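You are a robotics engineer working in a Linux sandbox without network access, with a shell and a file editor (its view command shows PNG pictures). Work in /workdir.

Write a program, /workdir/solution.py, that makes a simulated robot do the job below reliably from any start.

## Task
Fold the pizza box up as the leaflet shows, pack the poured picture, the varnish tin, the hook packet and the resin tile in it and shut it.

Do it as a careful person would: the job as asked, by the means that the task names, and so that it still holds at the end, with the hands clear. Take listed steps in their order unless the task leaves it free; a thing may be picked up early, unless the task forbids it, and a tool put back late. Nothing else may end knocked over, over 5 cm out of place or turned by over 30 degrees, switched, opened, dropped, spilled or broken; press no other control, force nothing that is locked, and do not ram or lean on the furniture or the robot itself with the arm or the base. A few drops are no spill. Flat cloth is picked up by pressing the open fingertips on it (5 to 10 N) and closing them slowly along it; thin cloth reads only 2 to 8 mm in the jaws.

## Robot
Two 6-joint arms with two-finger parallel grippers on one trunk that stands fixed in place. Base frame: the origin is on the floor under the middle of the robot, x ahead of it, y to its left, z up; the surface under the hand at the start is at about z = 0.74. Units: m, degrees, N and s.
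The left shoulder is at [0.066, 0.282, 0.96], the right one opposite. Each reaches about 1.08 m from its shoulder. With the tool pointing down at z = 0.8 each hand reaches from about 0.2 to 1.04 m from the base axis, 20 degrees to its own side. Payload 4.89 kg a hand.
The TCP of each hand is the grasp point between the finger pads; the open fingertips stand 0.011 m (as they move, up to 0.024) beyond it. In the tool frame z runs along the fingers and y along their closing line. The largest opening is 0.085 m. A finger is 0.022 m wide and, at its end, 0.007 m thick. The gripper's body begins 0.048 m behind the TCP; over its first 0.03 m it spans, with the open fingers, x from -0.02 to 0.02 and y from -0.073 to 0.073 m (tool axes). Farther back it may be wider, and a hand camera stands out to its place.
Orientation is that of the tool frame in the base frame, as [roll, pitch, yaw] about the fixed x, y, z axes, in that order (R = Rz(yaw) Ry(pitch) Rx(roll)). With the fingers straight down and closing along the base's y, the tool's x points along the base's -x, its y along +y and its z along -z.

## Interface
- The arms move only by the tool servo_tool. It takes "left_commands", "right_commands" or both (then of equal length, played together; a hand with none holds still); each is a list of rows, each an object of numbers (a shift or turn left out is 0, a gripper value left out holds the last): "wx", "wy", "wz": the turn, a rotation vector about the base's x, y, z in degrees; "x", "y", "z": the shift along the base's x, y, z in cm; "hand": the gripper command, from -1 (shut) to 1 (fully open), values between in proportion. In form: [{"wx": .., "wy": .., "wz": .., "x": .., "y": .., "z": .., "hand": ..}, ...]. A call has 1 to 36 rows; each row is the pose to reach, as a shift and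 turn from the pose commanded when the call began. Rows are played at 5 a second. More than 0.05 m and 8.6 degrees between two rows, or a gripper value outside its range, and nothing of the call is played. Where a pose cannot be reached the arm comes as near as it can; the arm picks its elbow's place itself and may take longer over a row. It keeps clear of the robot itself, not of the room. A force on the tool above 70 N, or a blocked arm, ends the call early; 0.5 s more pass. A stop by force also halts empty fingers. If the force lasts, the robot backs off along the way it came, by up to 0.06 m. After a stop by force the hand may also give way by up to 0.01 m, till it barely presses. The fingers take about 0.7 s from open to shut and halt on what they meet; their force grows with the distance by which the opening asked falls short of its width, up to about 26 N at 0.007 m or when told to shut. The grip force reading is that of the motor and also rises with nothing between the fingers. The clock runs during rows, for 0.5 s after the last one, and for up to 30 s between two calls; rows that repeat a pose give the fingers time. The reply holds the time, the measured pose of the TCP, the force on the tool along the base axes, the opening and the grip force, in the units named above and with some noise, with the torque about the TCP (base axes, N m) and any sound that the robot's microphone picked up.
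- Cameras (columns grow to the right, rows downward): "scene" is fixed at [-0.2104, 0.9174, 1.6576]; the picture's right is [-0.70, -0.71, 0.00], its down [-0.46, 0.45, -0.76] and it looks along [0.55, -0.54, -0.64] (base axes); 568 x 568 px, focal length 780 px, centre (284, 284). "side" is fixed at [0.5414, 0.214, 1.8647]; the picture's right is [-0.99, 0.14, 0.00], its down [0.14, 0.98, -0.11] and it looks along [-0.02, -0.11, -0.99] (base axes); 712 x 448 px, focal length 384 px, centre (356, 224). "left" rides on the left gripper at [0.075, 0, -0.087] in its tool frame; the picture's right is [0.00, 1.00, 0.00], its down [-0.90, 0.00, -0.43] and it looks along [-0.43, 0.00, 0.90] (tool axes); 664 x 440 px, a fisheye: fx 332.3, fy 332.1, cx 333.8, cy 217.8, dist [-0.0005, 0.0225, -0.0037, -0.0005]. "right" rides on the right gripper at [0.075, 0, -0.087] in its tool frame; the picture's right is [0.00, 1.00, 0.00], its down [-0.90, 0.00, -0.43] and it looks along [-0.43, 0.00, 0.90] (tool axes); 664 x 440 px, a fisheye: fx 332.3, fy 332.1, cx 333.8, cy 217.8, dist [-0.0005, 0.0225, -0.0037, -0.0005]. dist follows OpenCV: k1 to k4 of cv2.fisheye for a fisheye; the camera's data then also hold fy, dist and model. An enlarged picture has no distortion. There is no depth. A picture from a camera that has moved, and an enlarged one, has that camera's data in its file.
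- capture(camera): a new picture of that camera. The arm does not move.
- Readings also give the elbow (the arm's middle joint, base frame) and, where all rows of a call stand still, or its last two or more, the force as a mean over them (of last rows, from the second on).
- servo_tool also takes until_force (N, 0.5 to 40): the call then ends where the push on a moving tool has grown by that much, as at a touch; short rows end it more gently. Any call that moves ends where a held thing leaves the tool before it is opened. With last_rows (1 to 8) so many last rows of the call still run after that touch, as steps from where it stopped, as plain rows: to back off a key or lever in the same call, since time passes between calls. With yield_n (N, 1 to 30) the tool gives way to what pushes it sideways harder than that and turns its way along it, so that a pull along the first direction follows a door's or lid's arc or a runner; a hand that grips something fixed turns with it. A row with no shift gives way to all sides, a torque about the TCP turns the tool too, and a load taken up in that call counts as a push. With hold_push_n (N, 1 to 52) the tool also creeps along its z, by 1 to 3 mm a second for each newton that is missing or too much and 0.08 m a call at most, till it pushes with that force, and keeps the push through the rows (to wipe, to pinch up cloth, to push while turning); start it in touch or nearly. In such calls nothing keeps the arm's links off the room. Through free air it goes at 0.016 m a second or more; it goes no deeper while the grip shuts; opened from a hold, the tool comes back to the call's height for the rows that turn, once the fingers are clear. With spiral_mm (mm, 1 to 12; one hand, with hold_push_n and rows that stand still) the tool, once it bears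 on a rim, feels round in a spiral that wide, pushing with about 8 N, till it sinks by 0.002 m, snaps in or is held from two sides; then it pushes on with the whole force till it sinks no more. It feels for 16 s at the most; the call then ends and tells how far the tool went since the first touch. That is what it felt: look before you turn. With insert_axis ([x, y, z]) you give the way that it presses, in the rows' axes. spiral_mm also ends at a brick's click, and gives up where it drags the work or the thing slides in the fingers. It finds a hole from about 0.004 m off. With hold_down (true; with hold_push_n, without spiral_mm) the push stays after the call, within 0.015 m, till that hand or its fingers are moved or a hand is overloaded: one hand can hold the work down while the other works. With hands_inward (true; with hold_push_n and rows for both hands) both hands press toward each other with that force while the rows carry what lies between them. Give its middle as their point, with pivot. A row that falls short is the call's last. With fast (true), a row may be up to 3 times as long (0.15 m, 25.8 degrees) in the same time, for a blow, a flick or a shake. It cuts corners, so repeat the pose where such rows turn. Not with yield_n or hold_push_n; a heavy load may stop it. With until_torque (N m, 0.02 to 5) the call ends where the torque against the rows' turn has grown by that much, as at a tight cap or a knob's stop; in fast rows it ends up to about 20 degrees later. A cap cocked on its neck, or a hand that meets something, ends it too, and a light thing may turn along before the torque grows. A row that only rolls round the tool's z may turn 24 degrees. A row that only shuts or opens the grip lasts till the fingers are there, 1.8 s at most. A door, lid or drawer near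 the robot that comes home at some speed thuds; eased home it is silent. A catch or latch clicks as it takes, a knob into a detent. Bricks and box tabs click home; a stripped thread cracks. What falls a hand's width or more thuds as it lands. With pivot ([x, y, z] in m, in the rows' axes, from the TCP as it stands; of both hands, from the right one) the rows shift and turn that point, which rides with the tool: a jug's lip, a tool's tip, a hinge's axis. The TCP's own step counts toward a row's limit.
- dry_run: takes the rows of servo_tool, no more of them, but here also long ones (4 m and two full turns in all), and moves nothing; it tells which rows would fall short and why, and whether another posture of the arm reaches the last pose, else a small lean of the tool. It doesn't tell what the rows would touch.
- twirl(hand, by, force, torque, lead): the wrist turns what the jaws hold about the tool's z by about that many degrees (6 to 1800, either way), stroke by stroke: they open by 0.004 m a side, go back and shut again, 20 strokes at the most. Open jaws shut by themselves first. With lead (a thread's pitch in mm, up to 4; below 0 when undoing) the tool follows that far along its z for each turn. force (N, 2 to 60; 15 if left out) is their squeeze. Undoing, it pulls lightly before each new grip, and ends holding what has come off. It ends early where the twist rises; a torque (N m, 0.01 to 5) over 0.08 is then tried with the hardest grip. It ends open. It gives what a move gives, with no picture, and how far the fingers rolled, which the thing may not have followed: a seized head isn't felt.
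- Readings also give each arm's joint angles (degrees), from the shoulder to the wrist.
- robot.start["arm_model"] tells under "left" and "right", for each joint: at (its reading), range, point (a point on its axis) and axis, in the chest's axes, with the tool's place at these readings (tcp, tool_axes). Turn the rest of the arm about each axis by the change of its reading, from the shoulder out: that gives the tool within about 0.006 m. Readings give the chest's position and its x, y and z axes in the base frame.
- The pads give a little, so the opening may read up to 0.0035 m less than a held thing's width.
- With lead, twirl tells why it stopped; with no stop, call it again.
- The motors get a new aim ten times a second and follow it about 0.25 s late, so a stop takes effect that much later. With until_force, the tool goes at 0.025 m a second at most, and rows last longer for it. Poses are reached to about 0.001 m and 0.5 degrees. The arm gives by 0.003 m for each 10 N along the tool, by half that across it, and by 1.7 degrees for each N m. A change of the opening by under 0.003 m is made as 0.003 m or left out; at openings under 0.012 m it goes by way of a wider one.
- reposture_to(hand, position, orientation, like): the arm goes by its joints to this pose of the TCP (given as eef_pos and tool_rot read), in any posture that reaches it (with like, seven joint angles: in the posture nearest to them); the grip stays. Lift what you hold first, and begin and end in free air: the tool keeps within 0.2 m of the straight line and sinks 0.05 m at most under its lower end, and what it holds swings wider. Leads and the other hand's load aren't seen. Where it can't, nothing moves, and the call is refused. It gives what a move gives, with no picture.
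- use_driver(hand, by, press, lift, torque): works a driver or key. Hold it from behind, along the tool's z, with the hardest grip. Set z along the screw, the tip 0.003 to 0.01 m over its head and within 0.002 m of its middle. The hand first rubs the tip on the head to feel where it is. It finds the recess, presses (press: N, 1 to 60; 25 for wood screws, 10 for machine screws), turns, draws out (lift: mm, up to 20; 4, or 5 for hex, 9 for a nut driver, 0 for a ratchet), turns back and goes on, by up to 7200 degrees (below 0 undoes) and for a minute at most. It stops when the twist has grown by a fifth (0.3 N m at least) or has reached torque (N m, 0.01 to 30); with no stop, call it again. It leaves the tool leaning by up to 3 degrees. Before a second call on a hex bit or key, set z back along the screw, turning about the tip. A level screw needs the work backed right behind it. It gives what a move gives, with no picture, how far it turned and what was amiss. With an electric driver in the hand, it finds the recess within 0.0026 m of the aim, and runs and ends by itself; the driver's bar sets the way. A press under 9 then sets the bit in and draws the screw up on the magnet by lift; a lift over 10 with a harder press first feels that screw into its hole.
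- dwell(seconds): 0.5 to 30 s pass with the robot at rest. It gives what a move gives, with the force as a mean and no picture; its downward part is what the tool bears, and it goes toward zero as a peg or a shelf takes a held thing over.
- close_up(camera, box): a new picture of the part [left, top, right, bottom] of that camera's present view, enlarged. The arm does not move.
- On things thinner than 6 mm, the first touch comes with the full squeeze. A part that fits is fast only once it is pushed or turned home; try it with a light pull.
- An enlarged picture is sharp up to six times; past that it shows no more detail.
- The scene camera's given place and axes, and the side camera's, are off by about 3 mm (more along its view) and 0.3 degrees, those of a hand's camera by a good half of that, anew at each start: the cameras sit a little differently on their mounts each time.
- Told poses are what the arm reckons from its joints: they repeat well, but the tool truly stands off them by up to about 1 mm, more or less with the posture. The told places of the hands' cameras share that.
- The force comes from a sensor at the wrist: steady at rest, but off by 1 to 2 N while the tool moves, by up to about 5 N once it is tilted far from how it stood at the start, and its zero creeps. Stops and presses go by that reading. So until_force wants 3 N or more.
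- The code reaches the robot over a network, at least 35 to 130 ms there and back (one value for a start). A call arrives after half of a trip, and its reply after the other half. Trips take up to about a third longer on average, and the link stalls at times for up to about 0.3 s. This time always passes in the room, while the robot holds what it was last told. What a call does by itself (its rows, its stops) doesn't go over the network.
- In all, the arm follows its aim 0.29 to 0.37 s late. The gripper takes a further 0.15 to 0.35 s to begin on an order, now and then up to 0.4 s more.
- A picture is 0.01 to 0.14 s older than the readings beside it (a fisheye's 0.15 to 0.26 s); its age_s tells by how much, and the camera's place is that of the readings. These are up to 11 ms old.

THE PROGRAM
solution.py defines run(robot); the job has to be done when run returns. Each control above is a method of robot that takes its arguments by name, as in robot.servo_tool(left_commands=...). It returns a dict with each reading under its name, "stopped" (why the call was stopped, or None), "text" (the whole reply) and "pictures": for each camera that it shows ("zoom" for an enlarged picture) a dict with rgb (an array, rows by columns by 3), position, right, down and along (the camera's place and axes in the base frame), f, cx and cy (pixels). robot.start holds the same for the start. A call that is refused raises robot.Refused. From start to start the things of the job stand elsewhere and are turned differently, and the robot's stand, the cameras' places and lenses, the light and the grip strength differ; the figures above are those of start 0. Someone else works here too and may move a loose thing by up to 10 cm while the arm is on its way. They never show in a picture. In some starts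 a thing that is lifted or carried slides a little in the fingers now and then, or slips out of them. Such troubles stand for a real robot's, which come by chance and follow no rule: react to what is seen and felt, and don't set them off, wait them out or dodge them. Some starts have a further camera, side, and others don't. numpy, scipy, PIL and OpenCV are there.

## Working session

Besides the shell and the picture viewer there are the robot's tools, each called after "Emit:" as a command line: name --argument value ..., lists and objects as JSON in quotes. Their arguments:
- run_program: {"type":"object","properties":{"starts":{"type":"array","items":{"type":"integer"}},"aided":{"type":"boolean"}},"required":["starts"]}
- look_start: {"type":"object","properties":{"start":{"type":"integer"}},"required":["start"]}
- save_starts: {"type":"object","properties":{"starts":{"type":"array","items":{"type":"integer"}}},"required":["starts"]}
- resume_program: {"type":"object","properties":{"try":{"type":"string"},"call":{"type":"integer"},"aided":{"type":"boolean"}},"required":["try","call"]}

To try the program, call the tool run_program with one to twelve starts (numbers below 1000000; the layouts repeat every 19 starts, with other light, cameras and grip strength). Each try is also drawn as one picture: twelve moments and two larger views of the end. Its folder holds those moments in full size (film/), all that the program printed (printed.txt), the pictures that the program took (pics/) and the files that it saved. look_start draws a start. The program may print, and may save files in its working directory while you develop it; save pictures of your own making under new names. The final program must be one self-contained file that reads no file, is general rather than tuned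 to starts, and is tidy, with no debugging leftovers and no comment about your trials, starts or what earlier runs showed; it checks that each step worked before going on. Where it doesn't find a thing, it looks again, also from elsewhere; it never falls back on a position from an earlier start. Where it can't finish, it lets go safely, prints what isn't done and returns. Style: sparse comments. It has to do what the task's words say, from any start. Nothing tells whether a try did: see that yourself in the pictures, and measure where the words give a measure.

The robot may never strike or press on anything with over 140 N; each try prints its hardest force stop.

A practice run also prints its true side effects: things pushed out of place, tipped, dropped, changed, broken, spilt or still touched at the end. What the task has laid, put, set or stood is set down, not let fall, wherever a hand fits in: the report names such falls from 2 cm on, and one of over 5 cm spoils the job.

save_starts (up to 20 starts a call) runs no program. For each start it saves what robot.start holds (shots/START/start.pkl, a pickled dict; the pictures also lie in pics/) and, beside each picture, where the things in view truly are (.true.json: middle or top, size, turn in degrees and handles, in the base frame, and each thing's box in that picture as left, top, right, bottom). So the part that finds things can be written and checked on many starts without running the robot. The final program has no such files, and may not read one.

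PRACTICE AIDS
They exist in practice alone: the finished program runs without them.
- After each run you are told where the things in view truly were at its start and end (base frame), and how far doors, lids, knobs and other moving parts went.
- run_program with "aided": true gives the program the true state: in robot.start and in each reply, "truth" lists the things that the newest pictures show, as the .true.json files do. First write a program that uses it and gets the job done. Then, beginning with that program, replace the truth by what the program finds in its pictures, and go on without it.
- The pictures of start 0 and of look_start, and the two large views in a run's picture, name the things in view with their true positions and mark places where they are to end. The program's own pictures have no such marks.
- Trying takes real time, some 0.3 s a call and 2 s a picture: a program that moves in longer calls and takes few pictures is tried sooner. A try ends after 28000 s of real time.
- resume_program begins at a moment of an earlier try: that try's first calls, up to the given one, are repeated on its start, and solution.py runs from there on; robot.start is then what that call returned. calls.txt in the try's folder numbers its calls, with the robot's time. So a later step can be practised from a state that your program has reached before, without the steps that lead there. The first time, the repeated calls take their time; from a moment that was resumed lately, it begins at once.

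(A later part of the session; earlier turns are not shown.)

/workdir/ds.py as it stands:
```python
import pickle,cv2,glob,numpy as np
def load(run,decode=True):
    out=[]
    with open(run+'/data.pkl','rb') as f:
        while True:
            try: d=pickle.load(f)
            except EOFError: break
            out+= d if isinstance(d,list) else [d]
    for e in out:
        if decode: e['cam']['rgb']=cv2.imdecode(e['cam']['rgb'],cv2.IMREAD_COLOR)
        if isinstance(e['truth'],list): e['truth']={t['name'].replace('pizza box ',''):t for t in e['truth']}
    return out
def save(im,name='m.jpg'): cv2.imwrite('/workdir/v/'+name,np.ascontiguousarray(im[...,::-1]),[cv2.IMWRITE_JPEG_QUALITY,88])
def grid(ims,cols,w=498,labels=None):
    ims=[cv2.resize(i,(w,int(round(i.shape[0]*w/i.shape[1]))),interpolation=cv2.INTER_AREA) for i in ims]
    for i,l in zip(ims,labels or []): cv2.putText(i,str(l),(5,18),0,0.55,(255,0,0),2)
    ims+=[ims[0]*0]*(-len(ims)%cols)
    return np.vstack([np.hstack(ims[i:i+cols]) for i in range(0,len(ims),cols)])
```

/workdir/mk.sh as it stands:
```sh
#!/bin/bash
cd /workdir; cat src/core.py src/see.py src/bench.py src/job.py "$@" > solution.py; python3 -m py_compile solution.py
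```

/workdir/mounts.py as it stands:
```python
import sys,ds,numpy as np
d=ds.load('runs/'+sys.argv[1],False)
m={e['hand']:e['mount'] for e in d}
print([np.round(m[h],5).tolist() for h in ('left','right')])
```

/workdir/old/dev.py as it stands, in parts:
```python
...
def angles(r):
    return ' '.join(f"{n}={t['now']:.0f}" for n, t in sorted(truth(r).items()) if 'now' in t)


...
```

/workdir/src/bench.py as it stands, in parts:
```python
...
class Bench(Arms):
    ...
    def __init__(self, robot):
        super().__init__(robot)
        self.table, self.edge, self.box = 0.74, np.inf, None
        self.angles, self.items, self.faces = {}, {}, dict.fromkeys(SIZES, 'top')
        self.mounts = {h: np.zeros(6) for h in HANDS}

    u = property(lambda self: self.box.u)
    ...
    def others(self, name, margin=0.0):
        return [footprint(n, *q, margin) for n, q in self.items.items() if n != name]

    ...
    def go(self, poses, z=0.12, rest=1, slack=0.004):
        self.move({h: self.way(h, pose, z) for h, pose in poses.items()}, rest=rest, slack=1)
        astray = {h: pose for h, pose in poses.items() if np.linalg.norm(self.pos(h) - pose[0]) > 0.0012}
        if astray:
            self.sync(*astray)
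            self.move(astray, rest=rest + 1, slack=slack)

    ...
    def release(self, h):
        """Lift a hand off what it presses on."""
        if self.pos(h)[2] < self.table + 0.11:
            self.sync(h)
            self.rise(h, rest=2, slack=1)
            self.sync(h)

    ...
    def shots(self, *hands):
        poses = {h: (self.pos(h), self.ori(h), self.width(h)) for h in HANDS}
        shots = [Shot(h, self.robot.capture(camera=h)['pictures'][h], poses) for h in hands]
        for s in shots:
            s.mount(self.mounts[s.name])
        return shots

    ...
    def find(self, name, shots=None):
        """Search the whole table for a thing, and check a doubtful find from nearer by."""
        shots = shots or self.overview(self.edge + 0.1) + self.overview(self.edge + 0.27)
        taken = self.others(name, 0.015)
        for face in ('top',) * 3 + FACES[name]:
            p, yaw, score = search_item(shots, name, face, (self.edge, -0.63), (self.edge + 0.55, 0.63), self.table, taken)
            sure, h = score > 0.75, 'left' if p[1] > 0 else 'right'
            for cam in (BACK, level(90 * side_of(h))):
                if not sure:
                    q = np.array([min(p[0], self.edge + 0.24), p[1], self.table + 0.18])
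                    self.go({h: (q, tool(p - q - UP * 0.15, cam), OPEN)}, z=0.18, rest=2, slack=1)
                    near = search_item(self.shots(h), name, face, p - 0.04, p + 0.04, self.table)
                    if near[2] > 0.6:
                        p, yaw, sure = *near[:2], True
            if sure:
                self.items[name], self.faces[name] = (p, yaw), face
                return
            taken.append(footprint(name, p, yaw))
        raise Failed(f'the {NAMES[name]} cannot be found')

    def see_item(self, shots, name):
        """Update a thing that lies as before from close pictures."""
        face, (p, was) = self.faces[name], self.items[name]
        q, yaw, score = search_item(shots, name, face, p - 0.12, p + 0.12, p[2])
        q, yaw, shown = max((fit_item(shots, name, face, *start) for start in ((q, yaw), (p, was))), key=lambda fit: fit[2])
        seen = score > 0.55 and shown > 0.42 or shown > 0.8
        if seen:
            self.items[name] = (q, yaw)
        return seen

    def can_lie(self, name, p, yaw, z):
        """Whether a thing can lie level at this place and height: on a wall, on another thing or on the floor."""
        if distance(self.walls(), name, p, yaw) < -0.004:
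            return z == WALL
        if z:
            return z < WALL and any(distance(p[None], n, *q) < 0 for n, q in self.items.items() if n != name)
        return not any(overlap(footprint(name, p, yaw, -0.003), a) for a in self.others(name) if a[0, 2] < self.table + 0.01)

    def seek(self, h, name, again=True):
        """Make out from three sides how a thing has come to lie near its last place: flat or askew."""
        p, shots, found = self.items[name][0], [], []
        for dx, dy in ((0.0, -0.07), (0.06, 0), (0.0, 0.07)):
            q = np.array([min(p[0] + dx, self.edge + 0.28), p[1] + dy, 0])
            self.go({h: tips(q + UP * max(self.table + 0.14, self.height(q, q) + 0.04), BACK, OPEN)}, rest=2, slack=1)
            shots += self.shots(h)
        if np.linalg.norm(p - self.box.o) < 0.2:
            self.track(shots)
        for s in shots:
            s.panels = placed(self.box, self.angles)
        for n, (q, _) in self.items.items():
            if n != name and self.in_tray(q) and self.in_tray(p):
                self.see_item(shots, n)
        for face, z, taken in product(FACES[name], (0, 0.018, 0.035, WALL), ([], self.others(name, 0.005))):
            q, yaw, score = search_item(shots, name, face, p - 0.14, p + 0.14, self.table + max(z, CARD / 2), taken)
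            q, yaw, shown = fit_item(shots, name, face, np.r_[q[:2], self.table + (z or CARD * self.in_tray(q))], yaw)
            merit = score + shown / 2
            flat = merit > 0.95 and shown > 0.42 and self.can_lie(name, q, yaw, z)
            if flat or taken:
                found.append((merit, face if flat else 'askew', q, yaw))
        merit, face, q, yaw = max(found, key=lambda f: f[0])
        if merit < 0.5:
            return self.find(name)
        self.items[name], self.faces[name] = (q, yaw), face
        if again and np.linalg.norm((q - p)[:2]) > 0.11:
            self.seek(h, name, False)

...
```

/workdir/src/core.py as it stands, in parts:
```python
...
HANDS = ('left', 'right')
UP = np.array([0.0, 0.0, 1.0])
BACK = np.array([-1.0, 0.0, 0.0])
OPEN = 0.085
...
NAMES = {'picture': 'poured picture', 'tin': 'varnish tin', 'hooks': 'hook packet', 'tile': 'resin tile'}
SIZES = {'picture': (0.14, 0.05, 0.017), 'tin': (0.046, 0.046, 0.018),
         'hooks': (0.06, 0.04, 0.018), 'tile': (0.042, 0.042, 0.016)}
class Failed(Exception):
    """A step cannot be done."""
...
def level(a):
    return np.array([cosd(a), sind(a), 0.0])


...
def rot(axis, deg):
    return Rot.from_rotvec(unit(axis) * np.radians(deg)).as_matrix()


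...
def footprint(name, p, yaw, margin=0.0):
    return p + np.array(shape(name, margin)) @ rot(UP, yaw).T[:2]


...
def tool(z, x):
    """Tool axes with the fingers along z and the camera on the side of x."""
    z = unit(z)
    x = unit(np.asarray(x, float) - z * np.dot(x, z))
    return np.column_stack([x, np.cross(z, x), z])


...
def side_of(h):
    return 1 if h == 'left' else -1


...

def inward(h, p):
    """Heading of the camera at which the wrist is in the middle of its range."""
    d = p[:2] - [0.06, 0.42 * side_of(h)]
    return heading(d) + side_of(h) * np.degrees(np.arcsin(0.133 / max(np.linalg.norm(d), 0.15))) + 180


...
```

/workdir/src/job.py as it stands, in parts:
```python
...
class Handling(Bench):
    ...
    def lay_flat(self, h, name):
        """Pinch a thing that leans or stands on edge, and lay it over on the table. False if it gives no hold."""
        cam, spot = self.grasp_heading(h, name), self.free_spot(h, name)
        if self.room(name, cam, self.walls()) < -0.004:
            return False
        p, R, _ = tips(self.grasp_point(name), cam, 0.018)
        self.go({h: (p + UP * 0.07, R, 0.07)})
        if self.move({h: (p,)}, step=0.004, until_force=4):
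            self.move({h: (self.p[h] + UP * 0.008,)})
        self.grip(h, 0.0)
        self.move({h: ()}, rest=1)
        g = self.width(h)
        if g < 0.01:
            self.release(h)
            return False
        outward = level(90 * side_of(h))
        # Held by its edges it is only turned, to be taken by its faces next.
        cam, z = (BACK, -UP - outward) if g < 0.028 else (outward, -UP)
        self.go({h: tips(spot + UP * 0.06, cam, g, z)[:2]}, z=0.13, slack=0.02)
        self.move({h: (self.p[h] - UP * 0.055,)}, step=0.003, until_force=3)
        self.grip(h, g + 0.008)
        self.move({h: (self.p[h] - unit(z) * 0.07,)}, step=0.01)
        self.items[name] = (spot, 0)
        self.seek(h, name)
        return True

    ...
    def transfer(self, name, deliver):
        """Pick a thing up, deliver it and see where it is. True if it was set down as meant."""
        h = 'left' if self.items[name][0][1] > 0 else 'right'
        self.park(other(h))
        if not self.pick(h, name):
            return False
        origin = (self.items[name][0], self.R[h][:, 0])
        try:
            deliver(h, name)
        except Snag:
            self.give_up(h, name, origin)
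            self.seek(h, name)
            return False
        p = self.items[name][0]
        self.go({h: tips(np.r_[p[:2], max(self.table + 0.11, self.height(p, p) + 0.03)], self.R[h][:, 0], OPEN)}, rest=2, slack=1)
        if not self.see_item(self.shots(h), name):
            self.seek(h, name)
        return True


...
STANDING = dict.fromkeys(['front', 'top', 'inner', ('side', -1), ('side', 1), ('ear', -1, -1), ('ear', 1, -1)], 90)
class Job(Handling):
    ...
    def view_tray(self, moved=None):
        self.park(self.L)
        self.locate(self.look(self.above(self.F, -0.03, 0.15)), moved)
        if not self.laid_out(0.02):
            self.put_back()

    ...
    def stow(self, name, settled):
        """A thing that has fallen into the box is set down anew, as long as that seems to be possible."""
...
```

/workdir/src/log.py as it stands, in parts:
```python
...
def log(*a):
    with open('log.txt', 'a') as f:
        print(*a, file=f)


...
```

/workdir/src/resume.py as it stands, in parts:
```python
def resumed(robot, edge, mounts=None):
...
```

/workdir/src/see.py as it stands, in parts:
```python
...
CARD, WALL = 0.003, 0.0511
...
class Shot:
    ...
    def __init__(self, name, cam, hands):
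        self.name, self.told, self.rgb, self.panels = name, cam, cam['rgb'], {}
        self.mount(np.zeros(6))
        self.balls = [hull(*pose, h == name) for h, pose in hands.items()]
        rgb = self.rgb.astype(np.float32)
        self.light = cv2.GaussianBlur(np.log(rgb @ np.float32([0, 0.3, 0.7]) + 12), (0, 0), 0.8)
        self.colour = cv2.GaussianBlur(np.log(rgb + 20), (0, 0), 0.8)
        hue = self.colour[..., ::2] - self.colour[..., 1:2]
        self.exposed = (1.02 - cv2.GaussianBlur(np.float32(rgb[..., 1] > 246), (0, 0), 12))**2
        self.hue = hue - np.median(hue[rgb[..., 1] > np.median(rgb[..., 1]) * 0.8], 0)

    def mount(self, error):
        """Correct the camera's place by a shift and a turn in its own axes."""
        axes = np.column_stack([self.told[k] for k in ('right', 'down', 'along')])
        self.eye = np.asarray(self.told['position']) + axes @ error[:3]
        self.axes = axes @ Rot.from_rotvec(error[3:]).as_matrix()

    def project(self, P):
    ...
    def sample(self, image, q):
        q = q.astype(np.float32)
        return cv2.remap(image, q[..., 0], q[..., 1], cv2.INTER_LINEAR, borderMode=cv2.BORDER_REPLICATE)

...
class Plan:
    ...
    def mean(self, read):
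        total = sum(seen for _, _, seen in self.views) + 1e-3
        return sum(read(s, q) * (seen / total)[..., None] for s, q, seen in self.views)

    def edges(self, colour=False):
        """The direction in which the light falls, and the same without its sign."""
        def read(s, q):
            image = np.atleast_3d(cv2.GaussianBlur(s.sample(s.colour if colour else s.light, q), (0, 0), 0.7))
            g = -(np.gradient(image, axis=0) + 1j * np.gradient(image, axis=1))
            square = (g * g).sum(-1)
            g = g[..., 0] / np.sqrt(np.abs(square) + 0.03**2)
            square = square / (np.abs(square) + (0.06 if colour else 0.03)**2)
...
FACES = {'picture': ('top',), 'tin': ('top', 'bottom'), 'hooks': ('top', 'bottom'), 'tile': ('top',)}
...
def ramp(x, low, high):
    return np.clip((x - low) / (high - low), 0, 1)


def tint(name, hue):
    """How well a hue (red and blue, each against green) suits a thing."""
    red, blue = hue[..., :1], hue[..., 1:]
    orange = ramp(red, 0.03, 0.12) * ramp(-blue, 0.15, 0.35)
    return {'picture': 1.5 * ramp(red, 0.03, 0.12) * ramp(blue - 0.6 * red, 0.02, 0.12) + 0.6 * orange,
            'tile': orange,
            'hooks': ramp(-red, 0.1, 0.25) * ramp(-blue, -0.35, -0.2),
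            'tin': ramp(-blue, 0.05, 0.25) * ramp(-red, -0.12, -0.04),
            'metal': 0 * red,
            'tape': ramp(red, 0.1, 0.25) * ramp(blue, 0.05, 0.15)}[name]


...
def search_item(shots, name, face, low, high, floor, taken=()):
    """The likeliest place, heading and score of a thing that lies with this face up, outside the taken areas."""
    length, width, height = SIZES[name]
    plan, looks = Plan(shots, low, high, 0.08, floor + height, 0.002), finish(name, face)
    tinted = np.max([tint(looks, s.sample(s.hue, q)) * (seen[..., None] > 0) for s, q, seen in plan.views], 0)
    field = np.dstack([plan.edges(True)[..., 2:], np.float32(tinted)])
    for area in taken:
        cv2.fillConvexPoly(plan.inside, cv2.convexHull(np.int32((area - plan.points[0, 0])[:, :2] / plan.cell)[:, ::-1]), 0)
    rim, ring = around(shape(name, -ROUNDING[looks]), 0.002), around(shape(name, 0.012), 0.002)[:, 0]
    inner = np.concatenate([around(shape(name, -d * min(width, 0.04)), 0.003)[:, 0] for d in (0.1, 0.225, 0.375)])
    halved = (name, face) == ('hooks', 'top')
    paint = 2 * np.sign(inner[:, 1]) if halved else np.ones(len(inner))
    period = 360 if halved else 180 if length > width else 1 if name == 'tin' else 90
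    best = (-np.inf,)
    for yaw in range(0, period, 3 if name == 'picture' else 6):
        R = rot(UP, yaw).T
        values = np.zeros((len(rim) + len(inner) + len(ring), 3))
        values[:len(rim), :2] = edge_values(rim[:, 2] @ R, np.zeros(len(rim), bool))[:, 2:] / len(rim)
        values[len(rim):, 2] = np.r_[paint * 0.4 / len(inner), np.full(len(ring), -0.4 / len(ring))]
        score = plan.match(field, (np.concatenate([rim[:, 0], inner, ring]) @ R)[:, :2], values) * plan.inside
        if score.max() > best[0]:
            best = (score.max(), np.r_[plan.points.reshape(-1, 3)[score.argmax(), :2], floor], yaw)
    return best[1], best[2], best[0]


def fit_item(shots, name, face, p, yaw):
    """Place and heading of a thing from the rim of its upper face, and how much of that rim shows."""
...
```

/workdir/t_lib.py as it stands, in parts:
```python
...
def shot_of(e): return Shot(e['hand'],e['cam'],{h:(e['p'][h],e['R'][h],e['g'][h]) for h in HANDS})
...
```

View /workdir/v/dr.jpg

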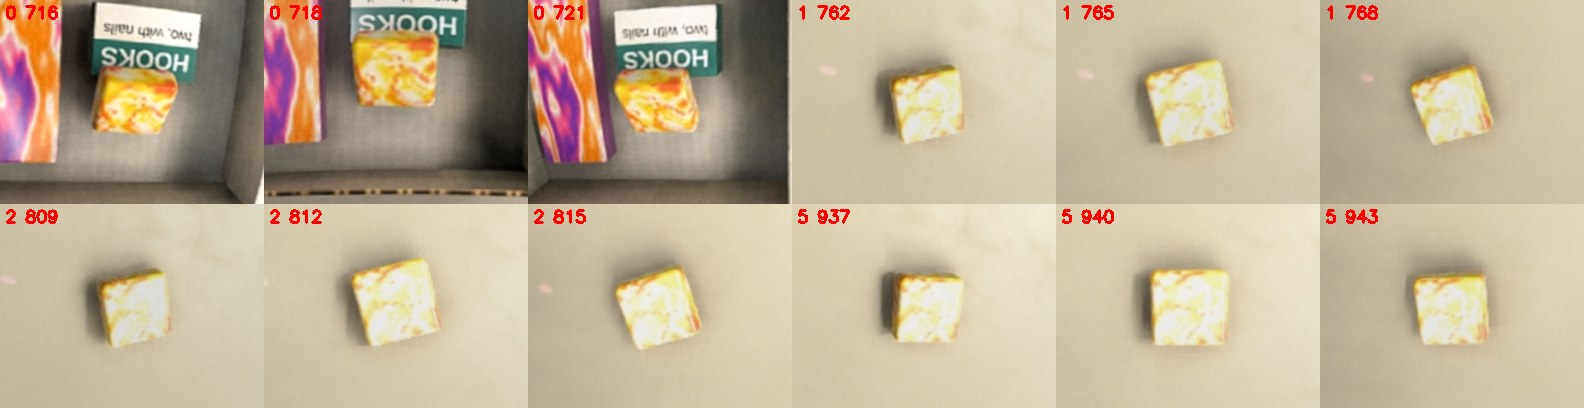

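```bash
cd /workdir && ls -d runs/*/data.pkl | sed 's/runs\///; s/\/data.pkl//' | tr '\n' ' '; du -sh runs; cat > t_mg.py <<'EOF'
# margins of search_item/fit_item on hover views: true score/shown and best false
from t_lib import *
import pickle,os
def cases():
    if os.path.exists('v/cases.pkl'): return pickle.load(open('v/cases.pkl','rb'))
    out=[]
    for run in sorted(glob.glob('runs/04[78]_*')+glob.glob('runs/062_*')+glob.glob('runs/039_*')):
        if not os.path.exists(run+'/data.pkl'): continue
        n={}
        for e in load(run,False):
            if not e['tag'].startswith(('hover','seek')): continue
            for name in SIZES:
                t=e['truth'].get(NAMES[name])
                if t and t['tilt'] in (0,180) and np.linalg.norm((np.array(t['centre'])-e['p'][e['hand']])[:2])<(0.09 if e['tag'].startswith('seek') else 0.03) and n.get(name,0)<6:
                    n[name]=n.get(name,0)+1
                    out.append((run[5:],name,e,t))
    pickle.dump(out,open('v/cases.pkl','wb')); return out
def shot(e):
    e=dict(e,cam=dict(e['cam'],rgb=cv2.imdecode(e['cam']['rgb'],cv2.IMREAD_COLOR)))
    s=shot_of(e); s.mount(e['mount']); return s
def evaluate(names):
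    R={}
    for run,name,e,t in cases():
        if name not in names: continue
        s=[shot(e)]; c=np.array(t['centre']); z=c[2]-SIZES[name][2]/2; p=np.r_[c[:2],z]
        face='bottom' if t['tilt']==180 and 'bottom' in FACES[name] else 'top'
        q,yaw,sc=search_item(s,name,face,p-.008,p+.008,z); sh=fit_item(s,name,face,q,yaw)[2]
        f,fy,fs=search_item(s,name,face,p-.12,p+.12,z,[footprint(name,p,yaw,0.004)]); fh=fit_item(s,name,face,f,fy)[2]
        R.setdefault(name,[]).append((sc,sh,fs,fh,run))
    for name,r in R.items():
        a=np.array([x[:4] for x in r],float)
        print(name,len(r),'true score',np.round(np.percentile(a[:,0],[0,5,25,50]),2),'shown',np.round(np.percentile(a[:,1],[0,5,25,50]),2),'| false score',np.round(np.percentile(a[:,2],[50,95,100]),2),'shown',np.round(np.percentile(a[:,3],[50,95,100]),2),'| merit true',np.round(np.percentile(a[:,0]+a[:,1]/2,[0,5,25]),2),'false',np.round(np.percentile(a[:,2]+a[:,3]/2,[95,100]),2))
        print('   worst',[(x[4],round(float(x[0]),2),round(float(x[1]),2)) for x in sorted(r,key=lambda x:x[0]+x[1]/2)[:5]])
if __name__=='__main__': evaluate(sys.argv[1:] or list(SIZES))
EOF
time python3 t_mg.py
```

```text
032_start0 032_start13 032_start15 032_start18 032_start21 032_start3 032_start31 032_start8 033_start0 033_start10 033_start12 033_start3 034_start0 034_start10 035_start21 035_start23 035_start25 035_start28 035_start30 035_start32 035_start34 035_start8 036_start19 036_start42 039_start20 039_start22 039_start40 039_start47 039_start48 039_start51 043_start40 045_start40 046_start40 047_start19 047_start21 047_start22 047_start26 047_start27 047_start29 047_start33 047_start35 047_start36 047_start37 047_start48 048_start22 048_start23 048_start28 048_start32 048_start39 048_start41 048_start44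 048_start49 048_start50 048_start53 049_start44 050_start44 051_start44 052_start44 053_start44 054_start44 055_start44 056_start44 057_start44 058_start44 059_start44 060_start44 061_start44 062_start57 062_start59 062_start62 062_start64 062_start65 062_start67 062_start71 062_start73 062_start74 062_start75 3.5G	runs
tile 30 true score [0.51 0.55 0.88 0.91] shown [0.56 0.57 0.62 0.69] | false score [0.27 0.5  0.55] shown [0.34 0.69 0.77] | merit true [0.9  0.91 1.19] false [0.84 0.94]
   worst [('062_start62', 0.52, 0.76), ('062_start62', 0.57, 0.67), ('062_start62', 0.51, 0.81), ('062_start62', 0.6, 0.87), ('062_start65', 0.82, 0.6)]
picture 27 true score [0.77 0.79 0.88 0.91] shown [0.54 0.56 0.59 0.61] | false score [0.32 0.38 0.43] shown [0.29 0.52 0.69] | merit true [1.08 1.1  1.19] false [0.63 0.72]
   worst [('062_start62', 0.77, 0.61), ('062_start62', 0.77, 0.63), ('062_start67', 0.87, 0.56), ('062_start62', 0.83, 0.68), ('062_start75', 0.87, 0.61)]
tin 24 true score [0.81 0.88 1.11 1.17] shown [0.46 0.56 0.64 0.66] | false score [0.19 0.27 0.33] shown [0.24 0.32 0.33] | merit true [1.14 1.18 1.45] false [0.42 0.49]
   worst [('062_start75', 0.86, 0.55), ('062_start71', 0.94, 0.46), ('062_start62', 0.81, 0.86), ('062_start75', 0.98, 0.72), ('062_start67', 1.08, 0.71)]
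hooks 27 true score [0.83 0.89 0.96 1.03] shown [0.7  0.84 0.9  0.96] | false score [0.46 0.62 0.75] shown [0.36 0.51 0.67] | merit true [1.27 1.34 1.42] false [0.84 0.9 ]
   worst [('062_start62', 0.83, 0.87), ('062_start59', 0.99, 0.7), ('062_start67', 0.88, 0.92), ('062_start64', 0.94, 0.89), ('062_start75', 0.92, 0.96)]
real	0m37.367s
user	0m35.037s
sys	0m0.807s
```

```bash
cd /workdir && python3 - <<'EOF'
from ds import *
from collections import Counter
for r in ('047_start19','048_start22','039_start20'):
    print(r,Counter(e['tag'] for e in load('runs/'+r,False)).most_common(12))
EOF
grep -h "see_item !!" runs/04[78]*/log.txt runs/062*/log.txt | head; ls shots | wc -l
```

```text
047_start19 [('look<fold', 20), ('see_item<hover', 12), ('take_hold<secure', 12), ('look<over_blank', 10), ('put_in<transfer', 8), ('see_item<transfer', 6), ('look<view_tray', 6), ('look<overview', 4), ('look<check', 4), ('look<raise_lid', 2), ('look<shut', 2)]
048_start22 [('look<fold', 20), ('see_item<hover', 14), ('take_hold<secure', 12), ('look<over_blank', 10), ('put_in<transfer', 8), ('see_item<transfer', 7), ('look<overview', 4), ('look<check', 4), ('look<view_tray', 4), ('look<view_lid', 4), ('look<raise_lid', 2)]
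039_start20 [('look<fold', 24), ('see_item<hover', 14), ('take_hold<secure', 12), ('look<over_blank', 10), ('put_in<transfer', 8), ('see_item<transfer', 7), ('look<overview', 4), ('look<check', 4), ('look<view_tray', 4), ('look<raise_lid', 2), ('look<shut', 2)]
    see_item !!NO tile [77 -14 0] y123
    see_item !!NO tile [255 487 0] y91 err[44 -75] tilt0
19
```

```bash
cd /workdir && rm v/cases.pkl && sed -i "s/startswith(('hover','seek'))/startswith(('hover','seek','see_item','transfer'))/; s/else 0.03) and n.get(name,0)<6/else 0.04) and n.get(name,0)<7/" t_mg.py && time python3 t_mg.py
```

```text
picture 154 true score [0.74 0.8  0.87 0.92] shown [0.5  0.56 0.59 0.63] | false score [0.35 0.49 0.56] shown [0.36 0.88 0.9 ] | merit true [1.06 1.13 1.2 ] false [0.91 0.96]
   worst [('047_start21', 0.74, 0.65), ('048_start32', 0.81, 0.5), ('062_start62', 0.77, 0.61), ('062_start62', 0.77, 0.62), ('062_start62', 0.77, 0.63)]
tile 126 true score [0.51 0.79 0.88 0.92] shown [0.43 0.55 0.64 0.7 ] | false score [0.36 0.54 0.68] shown [0.36 0.68 0.91] | merit true [0.88 1.1  1.19] false [0.88 0.94]
   worst [('062_start62', 0.53, 0.7), ('062_start62', 0.52, 0.76), ('062_start62', 0.57, 0.67), ('062_start62', 0.51, 0.81), ('062_start62', 0.6, 0.87)]
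tin 156 true score [0.68 0.93 1.09 1.16] shown [0.46 0.55 0.63 0.71] | false score [0.27 0.42 0.46] shown [0.27 0.5  0.59] | merit true [1.02 1.26 1.43] false [0.64 0.72]
   worst [('048_start41', 0.79, 0.46), ('062_start75', 0.68, 0.7), ('047_start33', 0.79, 0.6), ('047_start21', 0.79, 0.62), ('062_start75', 0.86, 0.55)]
hooks 145 true score [0.76 0.88 0.98 1.04] shown [0.7  0.77 0.9  0.96] | false score [0.51 0.69 0.79] shown [0.42 0.76 0.79] | merit true [1.12 1.3  1.44] false [0.93 1.07]
   worst [('062_start75', 0.76, 0.72), ('039_start47', 0.79, 0.88), ('062_start73', 0.88, 0.75), ('047_start29', 0.85, 0.83), ('062_start62', 0.83, 0.87)]
real	3m0.088s
user	2m59.545s
sys	0m0.676s
```

```bash
cd /workdir && cp src/see.py /tmp/see0.py && python3 - <<'EOF'
p='src/see.py'; s=open(p).read()
s=s.replace("""        self.hue = hue - np.median(hue[rgb[..., 1] > np.median(rgb[..., 1]) * 0.8], 0)
""","""        hue -= np.median(hue[rgb[..., 1] > np.median(rgb[..., 1]) * 0.8], 0)
        self.hue = np.dstack([hue, ramp(rgb[..., 0], 238, 250)])
""")
s=s.replace("""    \"\"\"How well a hue (red and blue, each against green) suits a thing.\"\"\"
    red, blue = hue[..., :1], hue[..., 1:]
""","""    \"\"\"How well a hue (red and blue, each against green, and how far red is clipped) suits a thing.\"\"\"
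    red, blue, clipped = np.split(hue, 3, -1)
""")
s=s.replace("""            'tile': orange,
""","""            'tile': np.maximum(orange, clipped * ramp(-blue, 0.05, 0.25)),
""")
open(p,'w').write(s)
EOF
python3 t_mg.py tile
python3 - <<'EOF'
p='/workdir/src/see.py'; s=open(p).read()
s=s.replace("""    field = np.dstack([plan.edges(True)[..., 2:], np.float32(tinted)])
""","""    tinted = cv2.morphologyEx(np.float32(tinted), cv2.MORPH_CLOSE, np.ones((5, 5)))
    field = np.dstack([plan.edges(True)[..., 2:], tinted])
""")
open(p,'w').write(s)
EOF
python3 t_mg.py
```

```text
tile 126 true score [0.51 0.83 0.89 0.94] shown [0.43 0.54 0.64 0.7 ] | false score [0.36 0.55 0.69] shown [0.36 0.68 0.91] | merit true [0.88 1.13 1.21] false [0.88 0.97]
   worst [('062_start62', 0.53, 0.7), ('062_start62', 0.52, 0.76), ('062_start62', 0.57, 0.67), ('062_start62', 0.51, 0.81), ('062_start62', 0.6, 0.87)]
picture 154 true score [0.77 0.85 0.93 0.99] shown [0.51 0.56 0.59 0.63] | false score [0.37 0.48 0.56] shown [0.36 0.88 0.9 ] | merit true [1.09 1.19 1.27] false [0.9  0.96]
   worst [('047_start21', 0.77, 0.65), ('062_start62', 0.8, 0.61), ('062_start62', 0.8, 0.62), ('062_start62', 0.8, 0.63), ('048_start41', 0.85, 0.63)]
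tile 126 true score [0.52 0.86 0.98 1.02] shown [0.43 0.53 0.63 0.7 ] | false score [0.37 0.59 0.71] shown [0.36 0.66 0.91] | merit true [0.88 1.2  1.29] false [0.9  0.99]
   worst [('062_start62', 0.53, 0.7), ('062_start62', 0.53, 0.76), ('062_start62', 0.58, 0.67), ('062_start62', 0.52, 0.81), ('062_start62', 0.6, 0.87)]
tin 156 true score [0.68 0.94 1.12 1.17] shown [0.46 0.55 0.63 0.71] | false score [0.27 0.42 0.48] shown [0.27 0.49 0.59] | merit true [1.03 1.29 1.45] false [0.64 0.72]
   worst [('048_start41', 0.8, 0.46), ('062_start75', 0.68, 0.7), ('047_start33', 0.8, 0.6), ('047_start21', 0.81, 0.62), ('062_start75', 0.89, 0.55)]
hooks 145 true score [0.81 0.94 1.05 1.1 ] shown [0.7  0.77 0.9  0.96] | false score [0.54 0.76 0.86] shown [0.42 0.76 0.79] | merit true [1.17 1.38 1.51] false [0.96 1.14]
   worst [('062_start75', 0.81, 0.72), ('039_start47', 0.85, 0.88), ('062_start73', 0.93, 0.75), ('047_start29', 0.89, 0.83), ('062_start62', 0.89, 0.87)]
```

```bash
cd /workdir && python3 - <<'EOF'
import sys; sys.argv=['x']
from t_mg import *
ims=[]
for run,name,e,t in cases():
    if run=='062_start62' and name=='tile':
        s=shot(e); c=np.array(t['centre'])+UP*.008
        g=np.mgrid[-.018:.018:19j,-.018:.018:19j].reshape(2,-1).T
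        P=c+np.c_[g,np.zeros(len(g))]@rot(UP,t['yaw']).T
        q=s.project(P)[None]; h=s.sample(s.hue,q)[0]; rgb=s.sample(s.rgb,q)[0]
        print(e['tag'],e['hand'],round(e['clock']),t['tilt'],'rgb',np.median(rgb,0),'hue',np.round(np.percentile(h[:,0],[10,50,90]),2),np.round(np.percentile(h[:,1],[10,50,90]),2),'tint',round(float(tint('tile',h).mean()),2),'table',np.median(s.rgb.reshape(-1,3),0))
        ims.append(s.rgb)
save(grid(ims[:6],3,w=500))
EOF
```

```text
hover<close_in right 689 0 rgb [229. 176.  82.] hue [0.08 0.19 0.38] [-1.23 -0.47 -0.1 ] tint 0.7 table [129. 120. 102.]
hover<close_in right 692 0 rgb [210. 155.  73.] hue [0.07 0.19 0.4 ] [-1.33 -0.48 -0.09] tint 0.68 table [122. 113.  96.]
seek<lay_flat left 762 180 rgb [230. 227. 186.] hue [-0.04 -0.04  0.03] [-0.2  -0.03  0.1 ] tint 0.02 table [189. 174. 148.]
seek<lay_flat left 765 180 rgb [227. 224. 188.] hue [-0.04 -0.04  0.03] [-0.2  -0.01  0.12] tint 0.03 table [184. 175. 146.]
seek<lay_flat left 768 180 rgb [226. 224. 184.] hue [-0.04 -0.04  0.05] [-0.23 -0.01  0.11] tint 0.04 table [182. 165. 140.]
seek<shove left 809 180 rgb [220. 218. 191.] hue [-0.04 -0.04  0.02] [-0.11  0.03  0.13] tint 0.0 table [181. 168. 142.]
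seek<shove left 812 180 rgb [233. 231. 193.] hue [-0.04 -0.04  0.02] [-0.17 -0.01  0.12] tint 0.03 table [189. 179. 150.]
```

View /workdir/v/m.jpg

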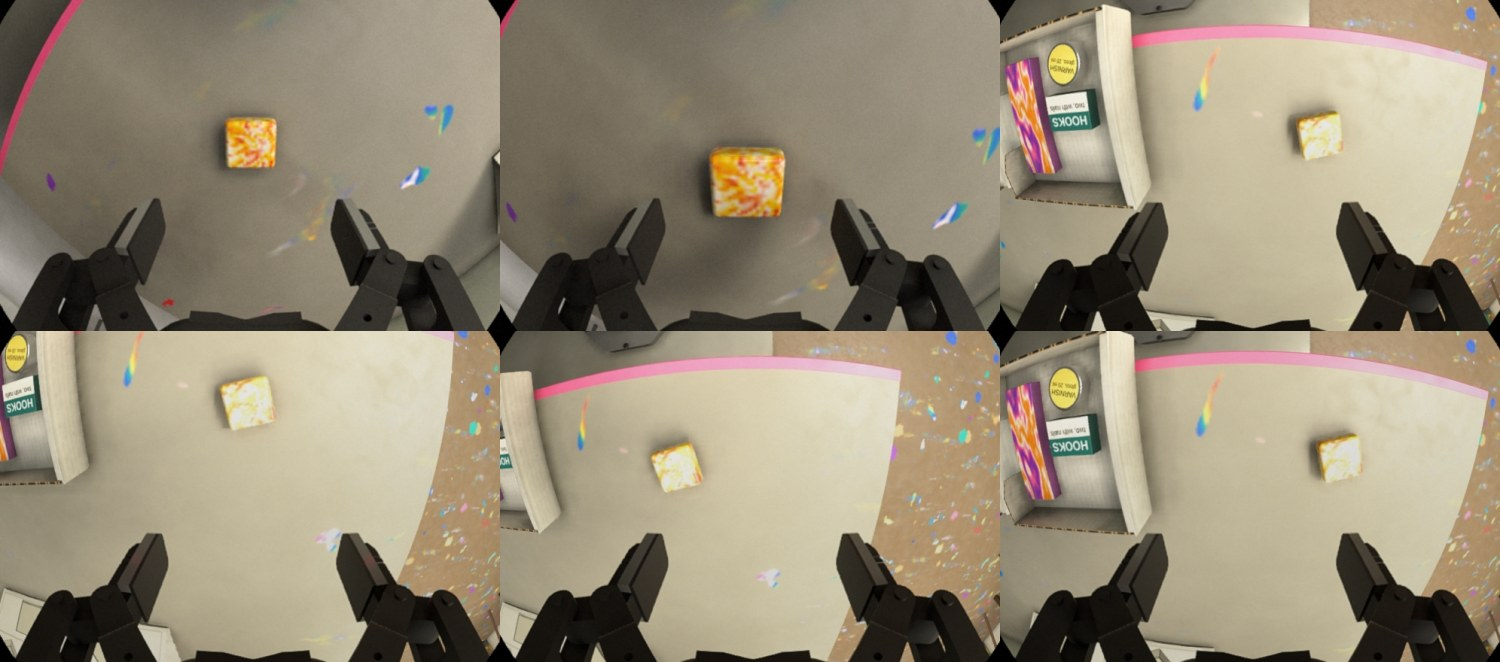

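```bash
cd /workdir && cp /tmp/see0.py src/see.py && python3 - <<'EOF'
p='src/bench.py'; s=open(p).read()
s=s.replace("""        self.mounts = {h: np.zeros(6) for h in HANDS}
""","""        self.leeway, self.mounts = dict.fromkeys(SIZES, 0.0), {h: np.zeros(6) for h in HANDS}
""")
a=s.index("        taken = self.others(name, 0.015)\n"); b=s.index("    def see_item(")
s=s[:a]+'''        taken, finds = self.others(name, 0.015), []
        for face in ('top',) * 3 + FACES[name]:
            p, yaw, score = search_item(shots, name, face, (self.edge, -0.63), (self.edge + 0.55, 0.63), self.table, taken)
            finds.append((score - 0.15, face, p, yaw))
            taken.append(footprint(name, p, yaw))
            h, q = nearer(p), np.array([min(p[0], self.edge + 0.24), p[1], self.table + 0.18])
            for cam in (BACK, level(90 * side_of(h))):
                if finds[-1][0] < 0.6:
                    self.go({h: (q, tool(p - q - UP * 0.15, cam), OPEN)}, z=0.18, rest=2, slack=1)
                    *pose, score = search_item(self.shots(h), name, face, p - 0.04, p + 0.04, self.table)
                    finds.append((score, face, *pose))
            if finds[-1][0] >= 0.6:
                break
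        score, face, p, yaw = max(finds, key=lambda f: f[0])
        if score < 0.47:
            raise Failed(f'the {NAMES[name]} cannot be found')
        self.items[name], self.faces[name] = (p, yaw), face

'''+s[b:]
s=s.replace("""        seen = score > 0.55 and shown > 0.42 or shown > 0.8
""","""        seen = min(score - 0.55, shown - 0.42) > -self.leeway[name] or shown > 0.8
""")
s=s.replace("""            flat = merit > 0.95 and shown > 0.42 and self.can_lie(name, q, yaw, z)
""","""            flat = min((merit - 0.95) / 1.5, shown - 0.42) > -self.leeway[name] and self.can_lie(name, q, yaw, z)
""")
open(p,'w').write(s)
p='src/core.py'; s=open(p).read()
s=s.replace("""def inward(h, p):""","""def nearer(p):
    return 'left' if p[1] > 0 else 'right'


def inward(h, p):""")
open(p,'w').write(s)
p='src/job.py'; s=open(p).read()
s=s.replace("""        h = 'left' if self.items[name][0][1] > 0 else 'right'
""","""        h = nearer(self.items[name][0])
""")
s=s.replace("""        if g < 0.01:
            self.release(h)
""","""        if g < 0.01:
            # Nothing stands up here, so it may lie flat and only show badly, as in glare.
            self.leeway[name] = min(self.leeway[name] + 0.1, 0.15)
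            self.release(h)
""")
open(p,'w').write(s)
EOF
diff -r old/src_060 src | grep -c '^[<>]'; ./mk.sh src/log.py; grep -n "carry<put_in\|pick\|hover" runs/062_start62/log.txt | tail -8; awk '$0 ~ /^ *(2[89][0-9]|30[0-9])[ .:]/' runs/062_start62/calls.txt | cut -c1-90 | head -32
```

```text
66
412:1042 lay_flat<pick F[38 -314 49]f[-0 1 1]w70 
414:1045 lay_flat<pick F[38 -314 49]f[-0 0 0]w0 
419:1056 shove<pick F[7 -283 24]f[-0 1 0]w0 
420:1058 shove<pick F[23 -299 27]f[-1 1 0]w0 
429:1084 lay_flat<pick F[52 -328 49]f[-1 1 1]w70 
431:1088 lay_flat<pick F[52 -328 49]f[-0 1 1]w0 
436:1099 shove<pick F[91 -318 24]f[0 0 1]w0 
437:1101 shove<pick F[70 -323 27]f[-0 1 -0]w0 
280 655.8 s servo_tool
281 658.5 s servo_tool
282 664.1 s servo_tool
283 668.4 s servo_tool
284 669.8 s servo_tool
285 669.9 s capture
286 670.0 s capture
287 671.4 s servo_tool
288 677.6 s servo_tool
289 679.0 s servo_tool
290 680.4 s servo_tool
291 683.1 s servo_tool
292 683.2 s capture
293 689.2 s servo_tool
294 689.3 s capture
295 692.1 s servo_tool
296 692.2 s capture
297 693.8 s servo_tool
298 695.5 s servo_tool
299 697.8 s servo_tool
300 699.0 s servo_tool
301 704.5 s servo_tool
302 709.3 s servo_tool
303 713.1 s servo_tool
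304 715.5 s servo_tool
305 715.6 s capture
306 718.5 s servo_tool
307 718.6 s capture
308 721.4 s servo_tool
309 721.5 s capture
```

```bash
cd /workdir && cp src/x.py old/x_inject.py; cat src/resume.py; python3 mounts.py 062_start62; grep calibrate runs/062_start62/log.txt | tail -1
```

```text
def resumed(robot, edge, mounts=None):
    robot = Spy(robot)
    job = Job(robot)
    job.edge = edge
    T = {}
    for c in ('scene', 'left', 'right'):
        T.update(truth(robot.capture(camera=c)))
    b = T['pizza box']
    job.box = Frame([*b['centre'][:2], 0.74], b['yaw'] + 90)
    job.angles = {k: a for k, a in true_angles(T, job.box).items() if abs(a) > 1}
    for n, full in NAMES.items():
        if full in T:
            job.items[n] = (np.r_[T[full]['centre'][:2], 0.74], T[full]['yaw'])
    if mounts is not None:
        job.mounts = dict(zip(HANDS, np.array(mounts)))
    SEEN.update(job.angles)
    log('== survey')
    return job
[[-0.00035, -0.00045, 0.00498, 0.00113, -0.00151, 0.00125], [0.0015, 0.00036, 0.00365, -0.00045, 0.00172, -0.00237]]
    calibrate edge 0.379 table 0.7397 [-0.3 -0.4 5.0 1.1 -1.5 1.2] [1.5 0.4 3.7 -0.5 1.7 -2.4] box[-0.7 -0.2]y-0
```

```bash
cd /workdir && cat > src/x.py <<'EOF'


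def run(robot):
    self = resumed(robot, 0.379, [[-0.00035, -0.00045, 0.00498, 0.00113, -0.00151, 0.00125], [0.0015, 0.00036, 0.00365, -0.00045, 0.00172, -0.00237]])
    self.angles.update(STANDING)
    self.angles.update({'back': 31, 'lid': 2, 'flap': 56, ('wing', 1): 95, ('wing', -1): 95, ('ear', 1, 1): 85, ('ear', -1, 1): 85})
    self.items = {n: (p + UP * CARD, y) for n, (p, y) in self.items.items()}
    try:
        self.seek('right', 'tile')
        self.stow('tile', False)
        for name in SIZES:
            self.view_tray()
            if not self.see_item(self.shots(self.F), name):
                self.seek(self.F, name)
            self.stow(name, True)
        log('!!PACKED')
    except Failed as e:
        log('!!FAILED', e)
    except Exception:
        log('!!' + traceback.format_exc())
EOF
./mk.sh src/log.py src/resume.py src/x.py
```

```text
(no output)
```

Emit:
resume_program --try "062_start62" --call 303 --aided true

```text
start 62: the program ran to its end; ended at 865 s after 80 calls; force stops 0; side effects: none; picture: runs/063_start62/film.png
truly, at the start (base frame, m): pizza box middle [0.577, 0.109, 0.741], turned 174.0 degrees; poured picture middle [0.69, 0.365, 0.748], turned 101.0 degrees; pizza box inside top [0.577, 0.108, 0.743], turned 174.0 degrees; varnish tin middle [0.593, 0.456, 0.749], turned -92.0 degrees; hook packet middle [0.553, -0.47, 0.749], turned -22.0 degrees; resin tile middle [0.595, -0.384, 0.748], turned -131.0 degrees; pizza box lid flap middle [0.543, -0.236, 0.741], turned to 0.0 degrees (shut 90.0, open 0.0); pizza box lid middle [0.554, -0.126, 0.741], turned to 0.0 degrees (shut 90.0, open 0.0); pizza box left lid wing middle [0.659, -0.139, 0.741], turned to 0.0 degrees (shut 90.0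, open 0.0); pizza box right lid wing middle [0.448, -0.119, 0.741], turned to 0.0 degrees (shut 90.0, open 0.0); pizza box inner wall middle [0.594, 0.284, 0.741], turned to 0.0 degrees (shut 90.0, open 0.0); pizza box wall top middle [0.592, 0.257, 0.741], turned to -0.0 degrees (shut 90.0, open 0.0); pizza box front wall middle [0.589, 0.229, 0.741], turned to -0.0 degrees (shut 90.0, open 0.0); pizza box right front ear middle [0.474, 0.242, 0.741], turned to -0.0 degrees (shut 90.0, open 0.0); pizza box back wall middle [0.565, -0.011, 0.741], turned to -0.0 degrees (shut 90.0, open 0.0); pizza box left back ear middle [0.68, -0.022, 0.741], turned to 0.0 degrees (shut 90.0, open 0.0)
truly, at the end (base frame, m): pizza box middle [0.448, 0.118, 0.741], turned 180.0 degrees; poured picture middle [0.449, 0.065, 0.751], turned 90.0 degrees; pizza box inside top [0.448, 0.117, 0.743], turned 180.0 degrees; varnish tin middle [0.395, 0.142, 0.752], turned -107.0 degrees; hook packet middle [0.446, 0.138, 0.752], turned -92.0 degrees; resin tile middle [0.503, 0.142, 0.751], turned 180.0 degrees; pizza box wall top middle [0.448, 0.212, 0.789], turned to 93.2 degrees (shut 90.0, open 0.0); pizza box inner wall middle [0.448, 0.208, 0.766], turned to 86.0 degrees (shut 90.0, open 0.0); pizza box front wall middle [0.448, 0.215, 0.766], turned to 89.4 degrees (shut 90.0, open 0.0); pizza box right front ear middle [0.386, 0.212, 0.765], turned to 89.6 degrees (shut 90.0, open 0.0); pizza box left front ear middle [0.511, 0.212, 0.765], turned to 89.6 degrees (shut 90.0, open 0.0); pizza box left side middle [0.54, 0.118, 0.766], turned to 90.2 degrees (shut 90.0, open 0.0); pizza box right side middle [0.357, 0.119, 0.766], turned to 90.1 degrees (shut 90.0, open 0.0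); pizza box left back ear middle [0.512, 0.023, 0.765], turned to 85.8 degrees (shut 90.0, open 0.0); pizza box right back ear middle [0.383, 0.023, 0.765], turned to 85.4 degrees (shut 90.0, open 0.0); pizza box back wall middle [0.448, 0.001, 0.754], turned to 31.1 degrees (shut 90.0, open 0.0)
truly, parts that move: pizza box lid flap turns from 90 (shut) to 0 (open) degrees: 0 at the start, 0 to 97.8 on the way, 56.6 at the end; pizza box lid turns from 90 (shut) to 0 (open) degrees: 0 at the start, 0 to 15.1 on the way, 2.4 at the end; pizza box left lid wing turns from 90 (shut) to 0 (open) degrees: 0 at the start, 0 to 162.7 on the way, 96.6 at the end; pizza box right lid wing turns from 90 (shut) to 0 (open) degrees: 0 at the start, 0 to 164.7 on the way, 97.8 at the end; pizza box inner wall turns from 90 (shut) to 0 (open) degrees: 0 at the start, 0 to 100.5 on the way, 86 at the end; pizza box wall top turns from 90 (shut) to 0 (open) degrees: -0 at the start, -0 to 98.3 on the way, 93.2 at the end; pizza box front wall turns from 90 (shut) to 0 (open) degrees: -0 at the start, -0.4 to 90.6 on the way, 89.4 at the end; pizza box right front ear turns from 90 (shut) to 0 (open) degrees: -0 at the start, -78.7 to 146.6 on the way, 89.6 at the end
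```

```bash
cd /workdir && ./P; grep see_item runs/063_start62/log.txt; echo; for s in 57 59 62 64 65 67 71 73 74 75; do echo "== $s: $(grep -c '!!' runs/062_start$s/log.txt)"; grep '!!' runs/062_start$s/log.txt | grep -v "click\|out of reach\|lay_flat" | cut -c1-150 | head -8; done
```

```text
### /workdir/runs/063_start62
seek askew tile [32 -14 3] y89 err[0 1] z21 tilt146
seek askew tile [35 -276 0] y101 err[2 0] z8 tilt180
lay_flat !!True
lay_flat !!False
way_out [-5 -19 0] from [44 -240 8] push
seek top tile [29 -292 0] y104 err[1 -0] z8 tilt180
!!PACKED
    see_item ok picture [1 53 3] y90 err[0 1] z11 tilt0
    see_item ok tin [-54 -24 3] y90 err[-0 0] z12 tilt0
    see_item ok hooks [-2 -20 3] y-1 err[1 0] z12 tilt0
    see_item ok tile [29 -292 0] y104 err[1 0] z8 tilt180
    see_item ok tile [27 -291 0] y107 err[-0 -1] z8 tilt180
    see_item ok tile [55 -24 3] y-91 err[0 0] z11 tilt180
    see_item ok picture [-0 47 3] y95 err[-1 7] z11 tilt0
    see_item ok tin [-51 -23 3] y90 err[2 0] z12 tilt0
    see_item ok hooks [-2 -19 3] y-2 err[1 0] z12 tilt0
    see_item ok tile [55 -23 3] y-89 err[0 0] z11 tilt180

== 57: 2
762 lower_lid<shut F[-0 -121 95]f[-1 -1 0]w0 flap=90 !!['stopped in row 4 (right hand): LEFT']
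== 59: 3
364 over<roll_front F[1 -85 44]f[0 -0 0]w31 inner=43 e+-=90 !!['stopped in row 7 (left hand): LEFT']
== 62: 12
713 carry<put_in L[53 -24 100]f[0 0 -0]w33 !!['stopped in row 17 (right hand): LEFT']
    !!SNAG carry<put_in ('stopped in row 17 (right hand): the held thing left the tool; the commanded pose is now the measur
== 64: 3
333 roll_front<roll F[-1 -84 27]f[0 3 0]w27 inner=71 front=88 top=88 !!['stopped in row 6 (left hand): LEFT']
338 roll_front<roll F[0 -91 27]f[-0 1 1]w15 inner=100 top=79 !!['stopped in row 6 (left hand): LEFT']
== 65: 4
358 over<roll_front F[1 -85 43]f[2 -1 0]w31 inner=44 e+-=90 !!['stopped in row 8 (left hand): LEFT']
370 roll_front<roll F[0 -94 28]f[2 -1 -2]w11 inner=109 top=70 !!['stopped in row 6 (left hand): LEFT']
761 lower_lid<shut F[0 -103 77]f[-0 -3 1]w0 L[0 63 62]f[-0 1 1]w86 lid=82 !!['stopped in row 4 (right hand): LEFT']
== 67: 2
768 lower_lid<shut F[-0 -120 92]f[-1 1 0]w0 back=87 lid=87 flap=90 !!['stopped in row 3 (right hand): LEFT']
== 71: 6
57 carry<put_aside L[-72 462 62]f[1 -1 -0]w53 !!['stopped in row 11 (right hand): LEFT']
    !!SNAG carry<put_aside ('stopped in row 11 (right hand): the held thing left the tool; the commanded pose is now the measur
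351 over<roll_front F[-0 -84 44]f[2 1 2]w31 inner=43 !!['stopped in row 8 (left hand): LEFT']
684 carry<put_in L[104 -2 99]f[1 -1 0]w34 !!['stopped in row 11 (right hand): LEFT']
    !!SNAG carry<put_in ('stopped in row 11 (right hand): the held thing left the tool; the commanded pose is now the measur
== 73: 3
334 roll_front<roll F[1 -93 27]f[-1 -1 1]w11 top=80 !!['stopped in row 6 (left hand): LEFT']
726 lower_lid<shut F[-1 -121 95]f[-0 1 -1]w0 lid=87 flap=90 !!['stopped in row 4 (right hand): LEFT']
== 74: 2
326 over<roll_front F[0 -84 43]f[1 1 0]w31 inner=45 e+-=90 !!['stopped in row 8 (left hand): LEFT']
== 75: 4
359 over<roll_front F[1 -84 43]f[2 1 1]w31 inner=44 e+-=90 !!['stopped in row 8 (left hand): LEFT']
368 roll_front<roll F[1 -92 27]f[1 -0 1]w14 inner=100 top=79 !!['stopped in row 6 (left hand): LEFT']
758 lower_lid<shut F[-1 -121 91]f[2 1 0]w0 back=87 lid=87 flap=90 !!['stopped in row 3 (right hand): LEFT']
```

```bash
cd /workdir; ls v | head -50; ls pics start0/pics | head -30
```

```text
a.jpg
blank.png
c22.jpg
cases.pkl
dr.jpg
dr1.jpg
h24.jpg
leaf.jpg
left_0.jpg
left_1.jpg
m.jpg
m2.jpg
right_0.jpg
right_1.jpg
scene_0.jpg
scene_1.jpg
side_0.jpg
side_1.jpg
sv0.jpg
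sv13.jpg
pics:

start0/pics:
000_left.json
000_left.png
000_right.json
000_right.png
000_scene.json
000_scene.png
000_side.json
000_side.png
```

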